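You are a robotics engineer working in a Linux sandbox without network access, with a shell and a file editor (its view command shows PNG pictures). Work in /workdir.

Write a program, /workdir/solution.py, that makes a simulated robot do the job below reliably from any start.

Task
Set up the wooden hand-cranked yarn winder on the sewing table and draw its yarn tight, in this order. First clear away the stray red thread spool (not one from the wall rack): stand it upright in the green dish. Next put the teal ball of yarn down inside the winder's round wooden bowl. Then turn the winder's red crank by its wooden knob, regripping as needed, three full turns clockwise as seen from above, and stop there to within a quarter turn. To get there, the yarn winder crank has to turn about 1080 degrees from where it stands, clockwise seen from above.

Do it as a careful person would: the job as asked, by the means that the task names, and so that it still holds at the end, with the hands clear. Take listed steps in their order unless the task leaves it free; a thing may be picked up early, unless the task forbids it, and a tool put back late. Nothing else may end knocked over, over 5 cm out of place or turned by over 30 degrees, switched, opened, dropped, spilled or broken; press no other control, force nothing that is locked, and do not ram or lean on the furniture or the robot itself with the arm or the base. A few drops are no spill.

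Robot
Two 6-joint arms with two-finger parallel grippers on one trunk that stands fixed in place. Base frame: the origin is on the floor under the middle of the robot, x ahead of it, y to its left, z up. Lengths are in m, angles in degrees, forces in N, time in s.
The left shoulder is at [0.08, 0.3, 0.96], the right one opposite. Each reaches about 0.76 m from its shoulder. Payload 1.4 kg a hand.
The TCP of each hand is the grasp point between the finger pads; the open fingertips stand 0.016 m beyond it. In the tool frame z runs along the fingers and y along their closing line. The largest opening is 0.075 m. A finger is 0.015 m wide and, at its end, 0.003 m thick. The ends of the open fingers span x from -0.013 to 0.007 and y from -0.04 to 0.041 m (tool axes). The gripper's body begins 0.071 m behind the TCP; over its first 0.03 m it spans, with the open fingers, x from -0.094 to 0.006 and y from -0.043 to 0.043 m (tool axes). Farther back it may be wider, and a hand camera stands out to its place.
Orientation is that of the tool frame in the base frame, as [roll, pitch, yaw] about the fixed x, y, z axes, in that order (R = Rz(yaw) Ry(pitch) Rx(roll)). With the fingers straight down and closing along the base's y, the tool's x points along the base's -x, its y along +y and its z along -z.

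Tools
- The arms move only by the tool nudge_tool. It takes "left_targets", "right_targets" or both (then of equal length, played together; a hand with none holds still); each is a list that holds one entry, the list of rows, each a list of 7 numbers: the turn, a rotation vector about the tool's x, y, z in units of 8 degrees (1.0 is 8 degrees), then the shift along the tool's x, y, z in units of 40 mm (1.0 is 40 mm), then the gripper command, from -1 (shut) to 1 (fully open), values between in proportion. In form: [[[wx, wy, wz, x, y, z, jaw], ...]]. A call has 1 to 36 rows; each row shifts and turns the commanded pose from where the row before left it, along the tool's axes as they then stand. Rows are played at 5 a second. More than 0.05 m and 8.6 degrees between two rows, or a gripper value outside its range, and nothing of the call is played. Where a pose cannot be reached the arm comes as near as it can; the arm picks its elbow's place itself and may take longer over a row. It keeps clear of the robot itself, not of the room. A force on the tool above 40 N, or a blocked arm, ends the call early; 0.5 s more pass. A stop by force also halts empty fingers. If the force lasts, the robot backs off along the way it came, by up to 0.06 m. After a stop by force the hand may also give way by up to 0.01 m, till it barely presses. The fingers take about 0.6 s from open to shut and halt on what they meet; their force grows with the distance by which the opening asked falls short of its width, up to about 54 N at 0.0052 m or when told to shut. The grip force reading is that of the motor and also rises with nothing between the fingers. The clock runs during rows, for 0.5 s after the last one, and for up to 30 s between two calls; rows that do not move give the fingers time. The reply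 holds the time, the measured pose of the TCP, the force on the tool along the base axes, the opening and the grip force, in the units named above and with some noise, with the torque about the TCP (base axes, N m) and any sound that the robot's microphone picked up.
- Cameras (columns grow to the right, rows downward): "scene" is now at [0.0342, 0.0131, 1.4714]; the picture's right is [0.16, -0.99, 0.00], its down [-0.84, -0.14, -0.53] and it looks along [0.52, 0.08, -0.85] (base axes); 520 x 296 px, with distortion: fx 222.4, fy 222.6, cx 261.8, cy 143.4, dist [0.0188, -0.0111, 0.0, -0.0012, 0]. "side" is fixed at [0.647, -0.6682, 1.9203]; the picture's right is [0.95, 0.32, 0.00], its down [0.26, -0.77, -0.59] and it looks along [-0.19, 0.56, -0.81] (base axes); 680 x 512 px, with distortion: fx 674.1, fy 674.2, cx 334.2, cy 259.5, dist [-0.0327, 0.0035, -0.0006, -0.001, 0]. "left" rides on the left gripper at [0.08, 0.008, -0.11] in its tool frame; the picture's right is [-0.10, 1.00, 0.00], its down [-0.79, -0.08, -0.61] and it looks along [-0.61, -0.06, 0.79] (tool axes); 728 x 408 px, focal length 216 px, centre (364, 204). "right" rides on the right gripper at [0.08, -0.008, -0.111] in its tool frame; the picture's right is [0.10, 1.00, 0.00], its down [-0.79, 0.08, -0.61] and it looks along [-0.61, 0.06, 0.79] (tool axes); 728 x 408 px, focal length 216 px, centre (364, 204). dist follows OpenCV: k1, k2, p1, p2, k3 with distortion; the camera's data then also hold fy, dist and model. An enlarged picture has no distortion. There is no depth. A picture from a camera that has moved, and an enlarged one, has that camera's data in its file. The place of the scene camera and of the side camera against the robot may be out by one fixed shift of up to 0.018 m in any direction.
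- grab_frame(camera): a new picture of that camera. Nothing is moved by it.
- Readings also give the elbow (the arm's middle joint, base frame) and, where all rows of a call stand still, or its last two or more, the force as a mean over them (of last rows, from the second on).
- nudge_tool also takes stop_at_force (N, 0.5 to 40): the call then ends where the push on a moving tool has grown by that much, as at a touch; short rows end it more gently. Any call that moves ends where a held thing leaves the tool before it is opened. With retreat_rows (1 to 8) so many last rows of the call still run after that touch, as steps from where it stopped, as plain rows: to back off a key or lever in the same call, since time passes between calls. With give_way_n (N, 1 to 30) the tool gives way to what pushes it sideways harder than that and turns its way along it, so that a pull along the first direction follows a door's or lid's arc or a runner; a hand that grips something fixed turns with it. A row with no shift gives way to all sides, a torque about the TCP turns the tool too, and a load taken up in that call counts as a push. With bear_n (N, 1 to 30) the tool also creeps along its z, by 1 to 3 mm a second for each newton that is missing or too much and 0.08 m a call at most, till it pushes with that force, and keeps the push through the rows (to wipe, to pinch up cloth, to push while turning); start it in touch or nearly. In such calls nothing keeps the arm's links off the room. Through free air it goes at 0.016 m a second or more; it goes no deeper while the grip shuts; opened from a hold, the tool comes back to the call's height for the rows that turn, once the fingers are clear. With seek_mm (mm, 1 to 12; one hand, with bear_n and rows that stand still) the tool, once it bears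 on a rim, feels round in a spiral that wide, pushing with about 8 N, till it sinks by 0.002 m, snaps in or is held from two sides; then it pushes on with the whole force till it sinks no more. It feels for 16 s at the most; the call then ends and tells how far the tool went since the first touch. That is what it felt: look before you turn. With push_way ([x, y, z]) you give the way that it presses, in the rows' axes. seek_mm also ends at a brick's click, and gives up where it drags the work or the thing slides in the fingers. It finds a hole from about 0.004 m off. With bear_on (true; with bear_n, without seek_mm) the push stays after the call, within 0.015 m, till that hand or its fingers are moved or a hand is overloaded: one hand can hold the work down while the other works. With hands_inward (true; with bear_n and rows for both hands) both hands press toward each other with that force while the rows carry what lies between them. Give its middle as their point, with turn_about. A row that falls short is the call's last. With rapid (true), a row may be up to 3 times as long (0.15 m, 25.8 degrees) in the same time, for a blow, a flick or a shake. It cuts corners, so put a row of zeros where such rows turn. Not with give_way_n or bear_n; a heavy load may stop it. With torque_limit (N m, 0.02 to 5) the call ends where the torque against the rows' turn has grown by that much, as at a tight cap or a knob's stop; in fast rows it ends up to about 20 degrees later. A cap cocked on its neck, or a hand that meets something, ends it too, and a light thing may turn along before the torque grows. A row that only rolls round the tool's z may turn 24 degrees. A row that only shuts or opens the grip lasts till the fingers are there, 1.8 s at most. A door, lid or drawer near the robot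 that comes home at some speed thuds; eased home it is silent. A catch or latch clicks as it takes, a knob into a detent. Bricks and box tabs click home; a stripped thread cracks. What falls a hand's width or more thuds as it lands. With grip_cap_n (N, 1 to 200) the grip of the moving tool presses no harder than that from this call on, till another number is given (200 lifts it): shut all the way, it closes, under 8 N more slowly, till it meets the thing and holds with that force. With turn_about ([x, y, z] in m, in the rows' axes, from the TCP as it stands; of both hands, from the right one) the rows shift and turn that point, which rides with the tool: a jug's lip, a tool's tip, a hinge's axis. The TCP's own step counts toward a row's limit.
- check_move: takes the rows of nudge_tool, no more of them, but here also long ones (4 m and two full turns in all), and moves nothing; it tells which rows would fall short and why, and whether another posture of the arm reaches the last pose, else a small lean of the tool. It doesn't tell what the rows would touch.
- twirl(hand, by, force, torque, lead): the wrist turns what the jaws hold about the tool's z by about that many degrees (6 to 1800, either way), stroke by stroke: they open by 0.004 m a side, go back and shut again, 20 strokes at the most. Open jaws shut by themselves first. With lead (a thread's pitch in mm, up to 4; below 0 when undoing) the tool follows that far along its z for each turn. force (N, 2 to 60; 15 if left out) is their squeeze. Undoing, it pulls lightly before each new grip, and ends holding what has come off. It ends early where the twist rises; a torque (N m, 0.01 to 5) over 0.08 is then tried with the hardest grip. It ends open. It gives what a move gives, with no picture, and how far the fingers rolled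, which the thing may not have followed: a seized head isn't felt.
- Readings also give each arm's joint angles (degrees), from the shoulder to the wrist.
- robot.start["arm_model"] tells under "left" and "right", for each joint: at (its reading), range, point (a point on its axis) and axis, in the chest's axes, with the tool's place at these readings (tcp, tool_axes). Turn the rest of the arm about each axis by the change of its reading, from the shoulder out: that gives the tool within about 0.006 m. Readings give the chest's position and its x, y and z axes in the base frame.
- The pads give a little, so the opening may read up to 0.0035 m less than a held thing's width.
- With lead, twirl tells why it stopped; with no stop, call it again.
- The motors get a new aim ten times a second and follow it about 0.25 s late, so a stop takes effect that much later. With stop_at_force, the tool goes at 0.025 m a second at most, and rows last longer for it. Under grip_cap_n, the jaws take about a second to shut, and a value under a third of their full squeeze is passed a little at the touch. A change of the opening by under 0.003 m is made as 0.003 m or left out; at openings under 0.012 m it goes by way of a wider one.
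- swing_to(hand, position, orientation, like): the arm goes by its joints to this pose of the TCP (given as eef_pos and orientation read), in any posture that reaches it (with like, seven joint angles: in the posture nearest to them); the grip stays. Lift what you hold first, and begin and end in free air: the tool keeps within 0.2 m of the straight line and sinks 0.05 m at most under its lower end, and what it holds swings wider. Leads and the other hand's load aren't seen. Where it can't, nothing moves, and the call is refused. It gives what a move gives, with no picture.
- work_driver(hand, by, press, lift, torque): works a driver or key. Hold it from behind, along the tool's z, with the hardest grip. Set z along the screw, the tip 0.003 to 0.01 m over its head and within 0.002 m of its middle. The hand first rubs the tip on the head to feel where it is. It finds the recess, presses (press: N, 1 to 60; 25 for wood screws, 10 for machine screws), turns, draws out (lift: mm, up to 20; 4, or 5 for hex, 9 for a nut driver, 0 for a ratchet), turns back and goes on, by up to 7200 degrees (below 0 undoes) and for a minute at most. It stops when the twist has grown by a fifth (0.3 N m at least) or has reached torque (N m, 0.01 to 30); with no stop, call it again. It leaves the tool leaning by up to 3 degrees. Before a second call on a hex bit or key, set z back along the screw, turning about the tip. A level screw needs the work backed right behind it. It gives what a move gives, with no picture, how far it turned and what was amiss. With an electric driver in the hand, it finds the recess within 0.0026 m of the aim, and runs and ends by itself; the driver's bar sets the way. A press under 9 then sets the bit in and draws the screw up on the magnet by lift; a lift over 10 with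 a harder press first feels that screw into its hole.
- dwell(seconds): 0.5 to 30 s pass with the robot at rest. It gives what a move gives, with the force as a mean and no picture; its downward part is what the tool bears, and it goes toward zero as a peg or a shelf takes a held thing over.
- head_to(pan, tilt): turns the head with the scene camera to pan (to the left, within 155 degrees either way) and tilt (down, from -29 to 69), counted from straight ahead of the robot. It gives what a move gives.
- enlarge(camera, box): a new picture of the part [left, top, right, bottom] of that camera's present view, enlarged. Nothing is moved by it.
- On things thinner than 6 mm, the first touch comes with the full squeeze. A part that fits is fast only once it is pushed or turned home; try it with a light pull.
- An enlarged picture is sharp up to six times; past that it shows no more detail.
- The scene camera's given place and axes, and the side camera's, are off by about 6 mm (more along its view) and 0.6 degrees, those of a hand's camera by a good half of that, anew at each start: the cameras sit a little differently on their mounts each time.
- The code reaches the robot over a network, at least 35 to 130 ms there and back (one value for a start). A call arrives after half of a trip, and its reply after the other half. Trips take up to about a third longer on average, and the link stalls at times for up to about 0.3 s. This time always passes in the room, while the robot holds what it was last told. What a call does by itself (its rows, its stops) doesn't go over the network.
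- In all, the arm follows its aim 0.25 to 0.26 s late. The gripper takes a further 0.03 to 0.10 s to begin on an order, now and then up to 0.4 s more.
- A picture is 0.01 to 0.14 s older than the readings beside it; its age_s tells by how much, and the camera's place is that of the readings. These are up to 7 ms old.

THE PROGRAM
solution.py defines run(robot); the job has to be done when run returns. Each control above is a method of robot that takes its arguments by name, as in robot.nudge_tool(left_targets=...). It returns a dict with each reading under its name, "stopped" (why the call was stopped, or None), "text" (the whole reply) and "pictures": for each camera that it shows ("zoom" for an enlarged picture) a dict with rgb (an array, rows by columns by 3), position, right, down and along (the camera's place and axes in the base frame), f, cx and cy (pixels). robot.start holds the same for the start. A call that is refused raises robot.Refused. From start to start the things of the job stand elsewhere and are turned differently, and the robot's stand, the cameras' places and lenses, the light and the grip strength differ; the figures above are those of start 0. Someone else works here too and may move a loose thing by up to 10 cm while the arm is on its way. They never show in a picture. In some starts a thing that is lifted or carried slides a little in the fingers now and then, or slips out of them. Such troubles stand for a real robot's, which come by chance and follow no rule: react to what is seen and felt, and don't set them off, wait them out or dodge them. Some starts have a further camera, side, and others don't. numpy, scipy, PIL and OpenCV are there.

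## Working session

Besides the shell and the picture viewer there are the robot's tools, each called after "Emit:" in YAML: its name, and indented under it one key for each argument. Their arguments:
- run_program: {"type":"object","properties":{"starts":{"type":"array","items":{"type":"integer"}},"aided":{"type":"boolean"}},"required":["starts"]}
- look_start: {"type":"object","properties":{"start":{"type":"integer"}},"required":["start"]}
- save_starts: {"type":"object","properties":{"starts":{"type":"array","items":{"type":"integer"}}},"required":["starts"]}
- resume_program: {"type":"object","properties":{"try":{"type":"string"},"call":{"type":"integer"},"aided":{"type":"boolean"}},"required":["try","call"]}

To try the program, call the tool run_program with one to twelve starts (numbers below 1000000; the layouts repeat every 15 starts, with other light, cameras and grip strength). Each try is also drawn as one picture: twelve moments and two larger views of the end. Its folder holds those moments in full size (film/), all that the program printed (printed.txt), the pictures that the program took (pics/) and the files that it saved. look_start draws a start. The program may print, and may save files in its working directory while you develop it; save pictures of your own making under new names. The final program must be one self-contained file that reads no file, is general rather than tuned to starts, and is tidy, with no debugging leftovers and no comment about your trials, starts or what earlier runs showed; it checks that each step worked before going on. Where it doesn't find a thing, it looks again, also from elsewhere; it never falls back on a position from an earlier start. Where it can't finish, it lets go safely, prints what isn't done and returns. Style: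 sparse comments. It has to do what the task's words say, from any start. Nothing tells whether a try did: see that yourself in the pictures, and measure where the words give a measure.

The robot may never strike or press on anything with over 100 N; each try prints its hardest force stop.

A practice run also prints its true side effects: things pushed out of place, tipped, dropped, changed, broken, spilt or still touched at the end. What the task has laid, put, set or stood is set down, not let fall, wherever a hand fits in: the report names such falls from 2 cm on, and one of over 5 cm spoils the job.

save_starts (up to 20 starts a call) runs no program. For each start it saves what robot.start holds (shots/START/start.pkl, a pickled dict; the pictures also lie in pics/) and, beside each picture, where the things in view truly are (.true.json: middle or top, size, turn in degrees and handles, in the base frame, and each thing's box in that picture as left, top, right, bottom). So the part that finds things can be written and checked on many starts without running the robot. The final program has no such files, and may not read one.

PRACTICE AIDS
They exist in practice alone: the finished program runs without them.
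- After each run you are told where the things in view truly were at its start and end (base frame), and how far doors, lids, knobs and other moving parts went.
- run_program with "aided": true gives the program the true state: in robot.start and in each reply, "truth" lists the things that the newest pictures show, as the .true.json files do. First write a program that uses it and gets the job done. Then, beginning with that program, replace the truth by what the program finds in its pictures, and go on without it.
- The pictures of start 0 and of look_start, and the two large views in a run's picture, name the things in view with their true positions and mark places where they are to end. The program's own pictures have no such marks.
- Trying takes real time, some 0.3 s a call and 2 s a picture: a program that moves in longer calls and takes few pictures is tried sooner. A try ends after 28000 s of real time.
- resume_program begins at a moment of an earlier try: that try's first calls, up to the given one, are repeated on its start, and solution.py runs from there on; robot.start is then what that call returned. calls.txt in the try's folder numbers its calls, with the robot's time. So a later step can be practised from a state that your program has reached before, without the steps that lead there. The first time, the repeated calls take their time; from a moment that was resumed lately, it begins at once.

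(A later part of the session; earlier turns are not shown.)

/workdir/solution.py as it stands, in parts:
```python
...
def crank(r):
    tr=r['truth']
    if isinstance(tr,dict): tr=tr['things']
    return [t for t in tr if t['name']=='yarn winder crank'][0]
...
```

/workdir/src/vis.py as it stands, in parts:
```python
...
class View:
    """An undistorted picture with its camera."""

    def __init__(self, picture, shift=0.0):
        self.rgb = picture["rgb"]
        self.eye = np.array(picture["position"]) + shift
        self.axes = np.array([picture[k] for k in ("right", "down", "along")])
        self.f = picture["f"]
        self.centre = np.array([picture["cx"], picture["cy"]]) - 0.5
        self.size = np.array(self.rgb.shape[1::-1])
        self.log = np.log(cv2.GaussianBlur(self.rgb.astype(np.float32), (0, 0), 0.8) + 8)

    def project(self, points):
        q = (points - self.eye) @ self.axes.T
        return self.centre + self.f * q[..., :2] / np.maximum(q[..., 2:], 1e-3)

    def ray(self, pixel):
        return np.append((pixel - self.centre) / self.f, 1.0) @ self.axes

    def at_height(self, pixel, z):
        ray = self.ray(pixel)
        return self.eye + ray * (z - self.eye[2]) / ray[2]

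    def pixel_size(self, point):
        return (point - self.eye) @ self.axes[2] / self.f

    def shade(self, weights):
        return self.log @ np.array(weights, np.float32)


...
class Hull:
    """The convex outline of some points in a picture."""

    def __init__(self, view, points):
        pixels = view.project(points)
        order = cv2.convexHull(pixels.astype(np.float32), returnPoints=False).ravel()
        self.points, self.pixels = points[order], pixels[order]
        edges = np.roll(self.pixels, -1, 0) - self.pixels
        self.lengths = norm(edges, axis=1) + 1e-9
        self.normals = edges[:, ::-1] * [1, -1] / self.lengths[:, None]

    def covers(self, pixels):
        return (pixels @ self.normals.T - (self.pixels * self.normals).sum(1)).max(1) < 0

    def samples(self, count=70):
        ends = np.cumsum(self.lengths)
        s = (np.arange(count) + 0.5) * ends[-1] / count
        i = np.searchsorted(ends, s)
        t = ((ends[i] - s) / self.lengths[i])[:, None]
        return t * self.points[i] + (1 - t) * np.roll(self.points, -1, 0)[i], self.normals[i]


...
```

View /workdir/a.png

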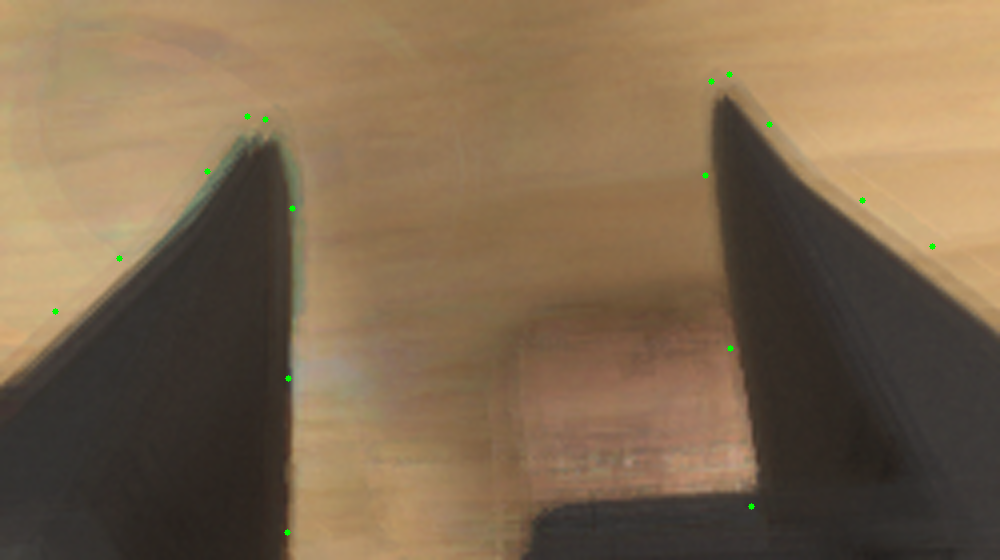

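```bash
cd /workdir; cat > src/a_vision.py <<'E'
"""Set up the yarn winder: spool into the dish, ball into the bowl, three turns of the crank."""
from collections import namedtuple

import cv2
import numpy as np
from scipy.ndimage import map_coordinates
from scipy.optimize import least_squares
from scipy.spatial.transform import Rotation

norm = np.linalg.norm
UP = np.array([0.0, 0.0, 1.0])

# Sizes in metres; heights are above the table top.
TABLE = 0.78
BOARD, PLATTER, DISC_TOP, KNOB_MIDDLE = 0.018, 0.036, 0.040, 0.075
DISH_FLOOR, DISH_RIM, DISH_RADIUS = 0.004, 0.029, 0.058
SPOOL_HALF, SPOOL_RADIUS = 0.023, 0.0155
BALL_HALF, BALL_RADIUS = 0.0285, 0.034
CRANK_RADIUS, DISC_TO_PLATTER, DISC_TO_BOWL = 0.038, 0.09, 0.21
CRANK_TURN = 1080.0


def unit(v):
    return v / norm(v)


def level(v):
    return v * [1.0, 1.0, 0.0]


def heading(degrees):
    return np.array([np.cos(np.radians(degrees)), np.sin(np.radians(degrees)), 0.0])


def bearing(v):
    return np.degrees(np.arctan2(v[1], v[0]))


def wrap(degrees):
    return (degrees + 180.0) % 360.0 - 180.0


def angle(a, b):
    return np.degrees(np.arctan2(norm(np.cross(a, b)), a @ b))


def swing(a, b):
    """The smallest rotation that takes direction a to direction b."""
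    axis = np.cross(a, b)
    return Rotation.from_rotvec(axis / (norm(axis) + 1e-12) * angle(a, b), degrees=True).as_matrix()


# ---------------------------------------------------------------- pictures and outlines

class View:
    """An undistorted picture with its camera."""

    def __init__(self, picture, shift=0.0):
        self.rgb = picture["rgb"].astype(np.float32)
        self.eye = np.array(picture["position"]) + shift
        self.axes = np.array([picture[k] for k in ("right", "down", "along")])
        self.f = picture["f"]
        self.centre = np.array([picture["cx"], picture["cy"]]) - 0.5
        self.size = np.array(self.rgb.shape[1::-1])

    def project(self, points):
        q = (points - self.eye) @ self.axes.T
        return self.centre + self.f * q[..., :2] / np.maximum(q[..., 2:], 1e-3)

    def at_height(self, pixel, z):
        ray = np.append((pixel - self.centre) / self.f, 1.0) @ self.axes
        return self.eye + ray * (z - self.eye[2]) / min(ray[2], -1e-6)

    def pixel_size(self, point):
        return max((point - self.eye) @ self.axes[2], 1e-3) / self.f

    def shade(self, weights):
        """A mix of the log colours; with weights that sum to zero it ignores brightness."""
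        return np.log(cv2.GaussianBlur(self.rgb, (0, 0), 1.0) + 8) @ np.array(weights, np.float32)


def sample(image, pixels):
    return map_coordinates(image, [pixels[..., 1], pixels[..., 0]], order=1, cval=np.nan)


class Hull:
    """The convex outline of some points in a picture."""

    def __init__(self, view, points):
        pixels = view.project(points)
        order = cv2.convexHull(pixels.astype(np.float32), returnPoints=False).ravel()
        self.points, self.pixels = points[order], pixels[order]
        edges = np.roll(self.pixels, -1, 0) - self.pixels
        self.lengths = norm(edges, axis=1) + 1e-9
        self.normals = edges[:, ::-1] * [1, -1] / self.lengths[:, None]

    def covers(self, pixels):
        return (pixels @ self.normals.T - (self.pixels * self.normals).sum(1)).max(1) < 0

    def samples(self, count=64):
        ends = np.cumsum(self.lengths)
        s = (np.arange(count) + 0.5) * ends[-1] / count
        i = np.searchsorted(ends, s)
        t = ((ends[i] - s) / self.lengths[i])[:, None]
        return t * self.points[i] + (1 - t) * np.roll(self.points, -1, 0)[i], self.normals[i]


def outline(view, parts, holes):
    """Points and outward picture normals on the border of the parts less the holes."""
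    parts, holes = [Hull(view, p) for p in parts], [Hull(view, p) for p in holes]
    points, normals = [], []
    for hull in parts + holes:
        p, n = hull.samples()
        pixels = view.project(p)
        keep = np.ones(len(p), bool)
        if hull in holes:
            keep, n = np.any([h.covers(pixels) for h in parts], 0), -n
        for other in holes if hull in holes else parts + holes:
            if other is not hull:
                keep &= ~other.covers(pixels)
        points.append(p[keep])
        normals.append(n[keep])
    return np.vstack(points), np.vstack(normals)


def lathe(centre, axis, *profile):
    a = np.linspace(0, 2 * np.pi, 40, endpoint=False)
    rings = np.vstack([np.c_[r * np.cos(a), r * np.sin(a), np.full_like(a, z)] for r, z in profile])
    return centre + rings @ swing(UP, axis).T


def spool_form(view, centre, axis):
    end = axis if (view.eye - centre) @ axis > 0 else -axis
    end = end if end[2] > -0.99 else axis
    thread = lathe(centre, end, (0.0143, -0.0182), (0.0143, 0.0195))
    return [thread], [lathe(centre, end, (SPOOL_RADIUS, 0.0190), (SPOOL_RADIUS, SPOOL_HALF))]


def ball_form(view, centre, axis):
    rings = [(BALL_RADIUS * np.cos(a), BALL_HALF * np.sin(a)) for a in np.linspace(-1.5, 1.5, 15)]
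    return [lathe(centre, axis, *rings)], []


def dish_form(view, centre, axis):
    return [lathe(centre, axis, (DISH_RADIUS, DISH_RIM - DISH_FLOOR))], []


def disc_form(view, centre, axis):
    return [lathe(centre, axis, (0.052, 0.0), (0.052, -0.009))], []


def bowl_form(view, centre, axis):
    floor, mouth = (lathe(centre, axis, (0.0458, z)) for z in (0.0, 0.0295))
    bare = np.vstack([a[Hull(view, b).covers(view.project(a))] for a, b in ((floor, mouth), (mouth, floor))])
    return [lathe(centre, axis, (0.0512, 0.0), (0.0512, 0.0295))], [bare] if len(bare) > 8 else []


def knob_form(view, centre, axis):
    stem = lathe(centre, axis, (0.0063, -0.035), (0.0063, -0.01))
    bulb = lathe(centre, axis, (0.0063, -0.023), (0.0112, -0.010), (0.0112, 0.0115), (0.006, 0.0185))
    return [stem, bulb], []


# weights and contrast describe the shade in which a thing stands out from what lies round it.
Shape = namedtuple("Shape", "name form weights contrast radius")
SPOOL = Shape("spool", spool_form, (1, -2, 1), 0.45, 0.028)
BALL = Shape("ball", ball_form, (-1, 1, 0), 0.35, 0.035)
DISH = Shape("dish", dish_form, (-1, 1, 0), 0.15, 0.062)
DISC = Shape("crank", disc_form, (1, -2, 1), 0.25, 0.055)
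BOWL = Shape("bowl", bowl_form, (-1, 1.3, 0), 0.25, 0.060)
KNOB = Shape("knob", knob_form, (-0.3, 1.3, -1), 0.20, 0.035)
FINGER = np.array([[4, 38, 14.5], [4, 39.3, 14.5], [-11, 37.5, 10], [-20, 37.5, 0], [-38, 37.5, -30],
                   [7, 44.3, -15]]) / 1000

Fit = namedtuple("Fit", "centre axis support")


def edges(view, shade, pixels, normals, reach):
    """Where along each normal the shade falls most steeply, and by how much it falls there."""
    steps = np.arange(-reach - 2, reach + 2.1, 0.5)
    line = sample(shade, pixels[:, None] + steps[:, None] * normals[:, None])
    steps = steps[4:-4]
    slope = np.nan_to_num(line[:, :-8] - line[:, 8:]) * (1 - 0.4 * (steps / reach) ** 2)
    found = pixels + steps[slope.argmax(1)][:, None] * normals
    across = found[:, None] + np.linspace(-3.5, 3.5, 15)[:, None] * normals[:, None]
    fall = np.nan_to_num(sample(shade, across[:, 0]) - sample(shade, across[:, -1]))
    # Blur mixes the plain colours, so the edge lies where they are mixed half and half.
    colour = np.nan_to_num(np.stack([sample(view.rgb[..., c], across) for c in range(3)], -1))
    inner, outer = colour[:, :2].mean(1, keepdims=True), colour[:, -2:].mean(1, keepdims=True)
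    share = ((colour - outer) * (inner - outer)).sum(2) / (((inner - outer) ** 2).sum(2) + 1e-6)
    return found + (7.5 * np.clip(share, 0, 1).mean(1) - 3.75)[:, None] * normals, fall


def agreement(shape, shade, pixels, normals, probe):
    fall = sample(shade, pixels - probe * normals) - sample(shade, pixels + probe * normals)
    return np.clip(np.nan_to_num(fall) / shape.contrast, -0.5, 1).mean(-1)


def fit(view, shape, centre, axis=UP, search=0.02, keep_height=False, lean=0.0):
    """Fit a thing's outline near centre; lean is how far (degrees) its axis is likely to be off."""
    shade = view.shade(shape.weights)
    points, normals = outline(view, *shape.form(view, centre, axis))
    step = max(min(shape.radius / 14, search / 4), 1.5 * view.pixel_size(centre))
    probe = max(2.0, 0.8 * step / view.pixel_size(centre))
    grid = np.arange(-(search // step), search // step + 1) * step
    if keep_height:
        ways, depths = np.eye(3), [0.0]
    else:
        ways, depths = np.vstack([view.axes[:2], unit(centre - view.eye)]), np.linspace(-search, search, 7)
    shifts = np.array([(a, b, c) for a in grid for b in grid for c in depths]) @ ways
    score = agreement(shape, shade, view.project(points + shifts[:, None]), normals, probe)
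    guess, given = centre, axis
    centre = centre + shifts[np.argmax(score - 0.04 * (norm(shifts, axis=1) / search) ** 2)]

    for reach in (2.5 * probe, 1.5 * probe, 4.0, 3.0):
        points, normals = outline(view, *shape.form(view, centre, axis))
        found, fall = edges(view, shade, view.project(points), normals, reach)
        clear = fall > 0.5 * shape.contrast

        def moved(x):
            return centre + x[:3] / 1000, Rotation.from_rotvec(x[3:], degrees=True).as_matrix()

        def misfit(x):
            place, turn = moved(x)
            off = ((view.project(place + (points - centre) @ turn.T) - found) * normals).sum(1)[clear]
            scale = 0.4 * reach
            return np.r_[scale * np.arctan(off / scale), np.cross(turn @ axis, given) * 115 / max(lean, 0.02),
                         x[3:] @ axis * 100, (place - guess) * [1 / search, 1 / search, 1e5 if keep_height else 1 / search]]

        centre, turn = moved(least_squares(misfit, np.zeros(6), max_nfev=12).x)
        axis = turn @ axis

    points, normals = outline(view, *shape.form(view, centre, axis))
    pixels = view.project(points)
    found, fall = edges(view, shade, pixels, normals, 4.0)
    near = norm(found - pixels, axis=1) < max(2.0, 0.045 * shape.radius / view.pixel_size(centre))
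    return Fit(centre, axis, np.mean(near & (fall > 0.5 * shape.contrast)))
E
cat > test1.py <<'E'
import pickle,sys; sys.path.insert(0,'src')
from a_vision import *
import time
np.set_printoptions(precision=1,suppress=True,linewidth=200)
def fingers(p,R): return Shape('fingers',lambda v,c,a:([c+(FINGER*[1,s,1])@R.T for s in(-1,1)],[]),(-1/3,-1/3,-1/3),0.4,0.03)
o=[]
for i in range(20):
    s=pickle.load(open(f'shots/{i}/start.pkl','rb'));v=View(s['pictures']['left'])
    R=Rotation.from_euler('xyz',s['left_orientation'],degrees=True).as_matrix();p=np.array(s['left_eef_pos'])
    f=fit(v,fingers(p,R),p,search=0.008);o.append([*(v.axes@(f.centre-p)*1000),f.support*100])
print(np.array(o).T,np.mean(o,0),np.std(o,0))
L=pickle.load(open('runs/003_start0/log.pkl','rb'))
def rp(i):
    r=L[i]['read'];h=L[i]['h'];return np.array(r[h+'_eef_pos']),Rotation.from_euler('xyz',r[h+'_orientation'],degrees=True).as_matrix()
sh={}
for i in(10,11,12,13,14,52,53,54,56,33,34,35):
    v=View(L[i]['pic']);p,R=rp(i);f=fit(v,fingers(p,R),p,search=0.008);print(L[i]['tag'],v.axes@(f.centre-p)*1000,round(f.support,2));sh[L[i]['h']]=R.T@(p-f.centre) if i in(14,34) else sh.get(L[i]['h'])
for shape,c,idx in [(SPOOL,[.63,-.06,.839],(0,1,10,11,12,13,14)),(BALL,[.452,-.058,.8085],(4,5,33,34,35)),(DISH,[.301,.146,.784],(2,3,19,20,21,31)),(DISC,[.63,-.155,.82],(8,9,10,52,53,54,56)),(BOWL,[.63,.055,.798],(6,7,12,39,40,43)),(KNOB,[.592,-.155,.855],(8,9,12,13,52,53,54,55,56))]:
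    for i in idx:
        fx=L[i]['cam'] in('side','scene');p,R=rp(i);v=View(L[i]['pic'],0 if fx else R@sh[L[i]['h']]);t=time.time()
        f=fit(v,shape,np.array(c),search=0.025,keep_height=fx,lean=0 if fx or shape is BALL else 4)
        print(shape.name,L[i]['tag'],(f.centre-c)*1000,np.degrees(f.axis[:2]),round(f.support,2),'' if fx else (p+swing(f.axis,UP)@(f.centre-p)-c)*1000,round(time.time()-t,2))
E
python3 test1.py
```

```text
[[  1.8   0.    0.5   0.7  -0.4   1.6   2.6  -0.4  -0.4   1.7  -2.1   3.5  -1.   -1.4  -2.4   3.4  -2.3   2.4  -0.2   1.5]
 [ -0.6  -2.5  -0.7   3.3  -0.3  -2.7  -1.2  -4.4   1.5  -1.5  -2.4  -2.    1.1  -0.2  -0.8  -4.7   1.4  -6.5   0.3   0.6]
 [  8.2   5.5  -6.5  -4.4  -4.1   1.4   4.5   0.5   2.4   7.1  -0.7   3.1  -5.4 -11.3  -0.2  -1.9  -7.3  -0.    5.7   0.2]
 [ 64.8  64.8  64.8  65.6  64.8  64.8  63.3  65.6  64.8  63.3  64.1  64.1  64.8  64.8  64.8  63.3  64.8  62.5  64.8  64.8]] [ 0.5 -1.1 -0.2 64.5] [1.8 2.3 5.1 0.8]
sp12 [ 1.5 -2.1 -0.1] 0.63
sp6 [ 1.2 -1.8  0.2] 0.65
sp6z [ 1.3 -2.1  0.5] 0.52
sp0 [ 1.5 -2.   0.3] 0.65
sp0z [ 1.5 -2.3  0.3] 0.59
k10 [ 1.5 -2.   0.9] 0.65
k5 [ 1.5 -2.2  0.6] 0.65
k5z [ 1.6 -2.9  0.9] 0.52
k0z [ 1.3 -2.5  1.1] 0.48
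b12 [ 1.8 -0.1  7.3] 0.65
b6 [ 2.  -0.1  7.4] 0.62
b0 [ 1.7 -0.1  6.7] 0.6
spool side_sp [-0.3 -9.   0. ] [ 0. -0.] 0.97  0.03
spool scene_sp [ 7.6 -8.6  0. ] [0. 0.] 0.97  0.03
spool sp12 [ 5.4  6.8 10.2] [-0.2 -0.9] 0.94 [5.1 5.5 9.3] 0.07
spool sp6 [3.2 6.8 9.9] [ 0.1 -1.4] 0.95 [3.3 5.9 9.5] 0.06
spool sp6z [-0.1  5.3 11.7] [-1.3 -2.5] 0.97 [-0.9  3.6  9.9] 0.05
spool sp0 [0.1 4.6 9.4] [ 0.7 -1.7] 0.96 [0.1 4.7 9.2] 0.06
spool sp0z [-1.5  3.7 10.4] [-5.4 -4.9] 0.93 [-1.1  4.1 10.1] 0.06
ball side_ball [-1.2 -8.6 -0. ] [-0.  0.] 0.86  0.03
ball scene_ball [ 3.1 -9.6  0. ] [-0.  0.] 0.97  0.03
ball b12 [ 3.2 -3.  -2.9] [-0. -0.] 1.0 [ 3.2 -3.  -2.9] 0.05
ball b6 [ 4.2 -2.2 -2. ] [-0. -0.] 0.95 [ 4.2 -2.2 -2. ] 0.05
ball b0 [ 5.4 -1.4 -1. ] [-0. -0.] 1.0 [ 5.4 -1.4 -1. ] 0.04
dish side_dish [-0.6 -7.9 -0. ] [-0.  0.] 1.0  0.02
dish scene_dish [-2.8 -7.8  0. ] [-0. -0.] 1.0  0.02
dish d11 [-5.4 18.2 10.8] [ 0.3 -2.6] 0.61 [-4.6 12.1 10.2] 0.02
dish d5 [-4.8 14.8 10.8] [ 0.8 -3.4] 0.98 [-3.8 10.6 10. ] 0.03
dish d15 [-2.8 12.1 12.2] [ 0.6 -3.5] 0.84 [-2.4 10.2 11.3] 0.03
dish back [-1.  14.2 12.7] [ 0.5 -3.1] 0.88 [-0.4 10.6  9.7] 0.03
crank side_crank [ -0.7 -10.   -0. ] [0. 0.] 0.92  0.02
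crank scene_crank [  7.  -10.5   0. ] [-0.  0.] 1.0  0.02
crank sp12 [-0.2  6.6  6.4] [-0.5 -2.3] 0.92 [-1.2  2.5  7.9] 0.03
crank k10 [ 3.6  4.1 10.5] [-0.7 -2.3] 0.92 [2.4 0.5 8.1] 0.03
crank k5 [3.  2.4 9.4] [-0.7 -2.5] 0.92 [ 2.3 -0.1  8. ] 0.03
crank k5z [3.1 2.4 9.4] [-0.8 -2.4] 0.92 [2.3 0.  7.9] 0.03
crank k0z [2.8 2.8 8.9] [-1.6 -2.4] 0.92 [2.  1.7 7.7] 0.03
bowl side_bowl [ 0.2 -9.2 -0. ] [ 0. -0.] 0.77  0.03
bowl scene_bowl [ 4.9 -5.9  0. ] [-0. -0.] 0.9  0.03
bowl sp6z [ 8.8  9.7 14.4] [-1.  -2.7] 0.66 [7.4 6.1 7.1] 0.04
bowl w9 [ 6.6  5.5 -0.5] [-0.7 -2. ] 0.69 [ 5.2  1.5 -0.8] 0.03
bowl w45 [ 7.4  3.6 -1.5] [-0.9 -1.6] 0.82 [ 6.2  1.5 -1.7] 0.03
bowl w15 [ 6.2  2.7 -0.4] [-0.9 -1.4] 0.48 [ 5.5  1.6 -0.5] 0.04
knob side_crank [-1.  -9.2 -0. ] [ 0. -0.] 1.0  0.03
knob scene_crank [  7.  -10.7  -0. ] [-0.  0.] 1.0  0.02
knob sp6z [-0.   6.8  4.6] [ 0.2 -2.7] 0.77 [0.1 5.6 8. ] 0.05
knob sp0 [-1.1  4.9  3.1] [-1.1 -2.6] 0.95 [-0.8  5.6  7.9] 0.05
knob k10 [19.5  9.5  2.5] [ 0.1 -2.3] 0.6 [19.6  7.1  1.6] 0.05
knob k5 [9.7 5.2 6.7] [ 0.7 -1.2] 0.78 [10.   4.7  7. ] 0.05
knob k5z [10.4  5.3  6.5] [ 1.3 -1.2] 0.79 [10.9  4.8  7.3] 0.05
knob k0 [5.3 4.3 7.5] [ 0.6 -1.5] 0.9 [5.2 4.5 7.5] 0.05
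knob k0z [5.2 4.3 7.6] [-0.3 -2. ] 0.86 [5.3 4.5 7.4] 0.05
```

```bash
cd /workdir && ls -la . src runs && cat src/a_vision.py
```

```text
.:
total 13736
drwxr-xr-x  7 agent agent    4096 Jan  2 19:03 .
drwxr-xr-x 22 root  root     4096 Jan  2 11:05 ..
-rw-r--r--  1 agent agent  415040 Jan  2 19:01 a.png
-rw-r--r--  1 agent agent 4885500 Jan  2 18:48 b.png
-rw-r--r--  1 agent agent 4956329 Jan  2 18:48 c.png
-rw-r--r--  1 agent agent    1637 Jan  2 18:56 colstat.py
-rw-r--r--  1 agent agent    3845 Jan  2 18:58 dims.py
-rw-r--r--  1 agent agent    1956 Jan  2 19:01 fing.py
-rw-r--r--  1 agent agent    2492 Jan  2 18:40 kin.py
-rw-r--r--  1 agent agent    3506 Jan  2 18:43 lib0.py
-rw-r--r--  1 agent agent     427 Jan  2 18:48 logsheet.py
-rw-r--r--  1 agent agent 3718591 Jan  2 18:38 m_scene.png
-rw-r--r--  1 agent agent     343 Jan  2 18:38 mont.py
drwxr-xr-x  2 agent agent    4096 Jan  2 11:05 pics
drwxr-xr-x  5 agent agent    4096 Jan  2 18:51 runs
-rw-r--r--  1 agent agent     799 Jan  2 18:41 sheet.py
drwxr-xr-x 22 agent agent    4096 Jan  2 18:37 shots
-rw-r--r--  1 agent agent    4432 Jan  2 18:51 solution.py
drwxr-xr-x  2 agent agent    4096 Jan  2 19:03 src
drwxr-xr-x  3 agent agent    4096 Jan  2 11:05 start0
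-rw-r--r--  1 agent agent     798 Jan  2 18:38 tab.py
-rw-r--r--  1 agent agent    1776 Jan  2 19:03 test1.py
-rw-r--r--  1 agent agent     928 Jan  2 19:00 tips.py

runs:
total 20
drwxr-xr-x 5 agent agent 4096 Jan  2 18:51 .
drwxr-xr-x 7 agent agent 4096 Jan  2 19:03 ..
drwxr-xr-x 4 agent agent 4096 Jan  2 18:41 002_start0
drwxr-xr-x 4 agent agent 4096 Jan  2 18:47 003_start0
drwxr-xr-x 4 agent agent 4096 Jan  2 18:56 004_start0

src:
total 24
drwxr-xr-x 2 agent agent  4096 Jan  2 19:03 .
drwxr-xr-x 7 agent agent  4096 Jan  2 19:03 ..
-rw-r--r-- 1 agent agent 10015 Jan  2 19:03 a_vision.py
-rw-r--r-- 1 agent agent  3875 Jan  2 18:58 vis.py
"""Set up the yarn winder: spool into the dish, ball into the bowl, three turns of the crank."""
from collections import namedtuple

import cv2
import numpy as np
from scipy.ndimage import map_coordinates
from scipy.optimize import least_squares
from scipy.spatial.transform import Rotation

norm = np.linalg.norm
UP = np.array([0.0, 0.0, 1.0])

# Sizes in metres; heights are above the table top.
TABLE = 0.78
BOARD, PLATTER, DISC_TOP, KNOB_MIDDLE = 0.018, 0.036, 0.040, 0.075
DISH_FLOOR, DISH_RIM, DISH_RADIUS = 0.004, 0.029, 0.058
SPOOL_HALF, SPOOL_RADIUS = 0.023, 0.0155
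BALL_HALF, BALL_RADIUS = 0.0285, 0.034
CRANK_RADIUS, DISC_TO_PLATTER, DISC_TO_BOWL = 0.038, 0.09, 0.21
CRANK_TURN = 1080.0


def unit(v):
    return v / norm(v)


def level(v):
    return v * [1.0, 1.0, 0.0]


def heading(degrees):
    return np.array([np.cos(np.radians(degrees)), np.sin(np.radians(degrees)), 0.0])


def bearing(v):
    return np.degrees(np.arctan2(v[1], v[0]))


def wrap(degrees):
    return (degrees + 180.0) % 360.0 - 180.0


def angle(a, b):
    return np.degrees(np.arctan2(norm(np.cross(a, b)), a @ b))


def swing(a, b):
    """The smallest rotation that takes direction a to direction b."""
    axis = np.cross(a, b)
    return Rotation.from_rotvec(axis / (norm(axis) + 1e-12) * angle(a, b), degrees=True).as_matrix()


# ---------------------------------------------------------------- pictures and outlines

class View:
    """An undistorted picture with its camera."""

    def __init__(self, picture, shift=0.0):
        self.rgb = picture["rgb"].astype(np.float32)
        self.eye = np.array(picture["position"]) + shift
        self.axes = np.array([picture[k] for k in ("right", "down", "along")])
        self.f = picture["f"]
        self.centre = np.array([picture["cx"], picture["cy"]]) - 0.5
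        self.size = np.array(self.rgb.shape[1::-1])

    def project(self, points):
        q = (points - self.eye) @ self.axes.T
        return self.centre + self.f * q[..., :2] / np.maximum(q[..., 2:], 1e-3)

    def at_height(self, pixel, z):
        ray = np.append((pixel - self.centre) / self.f, 1.0) @ self.axes
        return self.eye + ray * (z - self.eye[2]) / min(ray[2], -1e-6)

    def pixel_size(self, point):
        return max((point - self.eye) @ self.axes[2], 1e-3) / self.f

    def shade(self, weights):
        """A mix of the log colours; with weights that sum to zero it ignores brightness."""
        return np.log(cv2.GaussianBlur(self.rgb, (0, 0), 1.0) + 8) @ np.array(weights, np.float32)


def sample(image, pixels):
    return map_coordinates(image, [pixels[..., 1], pixels[..., 0]], order=1, cval=np.nan)


class Hull:
    """The convex outline of some points in a picture."""

    def __init__(self, view, points):
        pixels = view.project(points)
        order = cv2.convexHull(pixels.astype(np.float32), returnPoints=False).ravel()
        self.points, self.pixels = points[order], pixels[order]
        edges = np.roll(self.pixels, -1, 0) - self.pixels
        self.lengths = norm(edges, axis=1) + 1e-9
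        self.normals = edges[:, ::-1] * [1, -1] / self.lengths[:, None]

    def covers(self, pixels):
        return (pixels @ self.normals.T - (self.pixels * self.normals).sum(1)).max(1) < 0

    def samples(self, count=64):
        ends = np.cumsum(self.lengths)
        s = (np.arange(count) + 0.5) * ends[-1] / count
        i = np.searchsorted(ends, s)
        t = ((ends[i] - s) / self.lengths[i])[:, None]
        return t * self.points[i] + (1 - t) * np.roll(self.points, -1, 0)[i], self.normals[i]


def outline(view, parts, holes):
    """Points and outward picture normals on the border of the parts less the holes."""
    parts, holes = [Hull(view, p) for p in parts], [Hull(view, p) for p in holes]
    points, normals = [], []
    for hull in parts + holes:
        p, n = hull.samples()
        pixels = view.project(p)
        keep = np.ones(len(p), bool)
        if hull in holes:
            keep, n = np.any([h.covers(pixels) for h in parts], 0), -n
        for other in holes if hull in holes else parts + holes:
            if other is not hull:
                keep &= ~other.covers(pixels)
        points.append(p[keep])
        normals.append(n[keep])
    return np.vstack(points), np.vstack(normals)


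def lathe(centre, axis, *profile):
    a = np.linspace(0, 2 * np.pi, 40, endpoint=False)
    rings = np.vstack([np.c_[r * np.cos(a), r * np.sin(a), np.full_like(a, z)] for r, z in profile])
    return centre + rings @ swing(UP, axis).T


def spool_form(view, centre, axis):
    end = axis if (view.eye - centre) @ axis > 0 else -axis
    end = end if end[2] > -0.99 else axis
    thread = lathe(centre, end, (0.0143, -0.0182), (0.0143, 0.0195))
    return [thread], [lathe(centre, end, (SPOOL_RADIUS, 0.0190), (SPOOL_RADIUS, SPOOL_HALF))]


def ball_form(view, centre, axis):
    rings = [(BALL_RADIUS * np.cos(a), BALL_HALF * np.sin(a)) for a in np.linspace(-1.5, 1.5, 15)]
    return [lathe(centre, axis, *rings)], []


def dish_form(view, centre, axis):
    return [lathe(centre, axis, (DISH_RADIUS, DISH_RIM - DISH_FLOOR))], []


def disc_form(view, centre, axis):
    return [lathe(centre, axis, (0.052, 0.0), (0.052, -0.009))], []


def bowl_form(view, centre, axis):
    floor, mouth = (lathe(centre, axis, (0.0458, z)) for z in (0.0, 0.0295))
    bare = np.vstack([a[Hull(view, b).covers(view.project(a))] for a, b in ((floor, mouth), (mouth, floor))])
    return [lathe(centre, axis, (0.0512, 0.0), (0.0512, 0.0295))], [bare] if len(bare) > 8 else []


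def knob_form(view, centre, axis):
    stem = lathe(centre, axis, (0.0063, -0.035), (0.0063, -0.01))
    bulb = lathe(centre, axis, (0.0063, -0.023), (0.0112, -0.010), (0.0112, 0.0115), (0.006, 0.0185))
    return [stem, bulb], []


# weights and contrast describe the shade in which a thing stands out from what lies round it.
Shape = namedtuple("Shape", "name form weights contrast radius")
SPOOL = Shape("spool", spool_form, (1, -2, 1), 0.45, 0.028)
BALL = Shape("ball", ball_form, (-1, 1, 0), 0.35, 0.035)
DISH = Shape("dish", dish_form, (-1, 1, 0), 0.15, 0.062)
DISC = Shape("crank", disc_form, (1, -2, 1), 0.25, 0.055)
BOWL = Shape("bowl", bowl_form, (-1, 1.3, 0), 0.25, 0.060)
KNOB = Shape("knob", knob_form, (-0.3, 1.3, -1), 0.20, 0.035)
FINGER = np.array([[4, 38, 14.5], [4, 39.3, 14.5], [-11, 37.5, 10], [-20, 37.5, 0], [-38, 37.5, -30],
                   [7, 44.3, -15]]) / 1000

Fit = namedtuple("Fit", "centre axis support")


def edges(view, shade, pixels, normals, reach):
    """Where along each normal the shade falls most steeply, and by how much it falls there."""
    steps = np.arange(-reach - 2, reach + 2.1, 0.5)
    line = sample(shade, pixels[:, None] + steps[:, None] * normals[:, None])
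    steps = steps[4:-4]
    slope = np.nan_to_num(line[:, :-8] - line[:, 8:]) * (1 - 0.4 * (steps / reach) ** 2)
    found = pixels + steps[slope.argmax(1)][:, None] * normals
    across = found[:, None] + np.linspace(-3.5, 3.5, 15)[:, None] * normals[:, None]
    fall = np.nan_to_num(sample(shade, across[:, 0]) - sample(shade, across[:, -1]))
    # Blur mixes the plain colours, so the edge lies where they are mixed half and half.
    colour = np.nan_to_num(np.stack([sample(view.rgb[..., c], across) for c in range(3)], -1))
    inner, outer = colour[:, :2].mean(1, keepdims=True), colour[:, -2:].mean(1, keepdims=True)
    share = ((colour - outer) * (inner - outer)).sum(2) / (((inner - outer) ** 2).sum(2) + 1e-6)
    return found + (7.5 * np.clip(share, 0, 1).mean(1) - 3.75)[:, None] * normals, fall


def agreement(shape, shade, pixels, normals, probe):
    fall = sample(shade, pixels - probe * normals) - sample(shade, pixels + probe * normals)
    return np.clip(np.nan_to_num(fall) / shape.contrast, -0.5, 1).mean(-1)


def fit(view, shape, centre, axis=UP, search=0.02, keep_height=False, lean=0.0):
    """Fit a thing's outline near centre; lean is how far (degrees) its axis is likely to be off."""
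    shade = view.shade(shape.weights)
    points, normals = outline(view, *shape.form(view, centre, axis))
    step = max(min(shape.radius / 14, search / 4), 1.5 * view.pixel_size(centre))
    probe = max(2.0, 0.8 * step / view.pixel_size(centre))
    grid = np.arange(-(search // step), search // step + 1) * step
    if keep_height:
        ways, depths = np.eye(3), [0.0]
    else:
        ways, depths = np.vstack([view.axes[:2], unit(centre - view.eye)]), np.linspace(-search, search, 7)
    shifts = np.array([(a, b, c) for a in grid for b in grid for c in depths]) @ ways
    score = agreement(shape, shade, view.project(points + shifts[:, None]), normals, probe)
    guess, given = centre, axis
    centre = centre + shifts[np.argmax(score - 0.04 * (norm(shifts, axis=1) / search) ** 2)]

    for reach in (2.5 * probe, 1.5 * probe, 4.0, 3.0):
        points, normals = outline(view, *shape.form(view, centre, axis))
        found, fall = edges(view, shade, view.project(points), normals, reach)
        clear = fall > 0.5 * shape.contrast

        def moved(x):
            return centre + x[:3] / 1000, Rotation.from_rotvec(x[3:], degrees=True).as_matrix()

        def misfit(x):
            place, turn = moved(x)
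            off = ((view.project(place + (points - centre) @ turn.T) - found) * normals).sum(1)[clear]
            scale = 0.4 * reach
            return np.r_[scale * np.arctan(off / scale), np.cross(turn @ axis, given) * 115 / max(lean, 0.02),
                         x[3:] @ axis * 100, (place - guess) * [1 / search, 1 / search, 1e5 if keep_height else 1 / search]]

        centre, turn = moved(least_squares(misfit, np.zeros(6), max_nfev=12).x)
        axis = turn @ axis

    points, normals = outline(view, *shape.form(view, centre, axis))
    pixels = view.project(points)
    found, fall = edges(view, shade, pixels, normals, 4.0)
    near = norm(found - pixels, axis=1) < max(2.0, 0.045 * shape.radius / view.pixel_size(centre))
    return Fit(centre, axis, np.mean(near & (fall > 0.5 * shape.contrast)))
```

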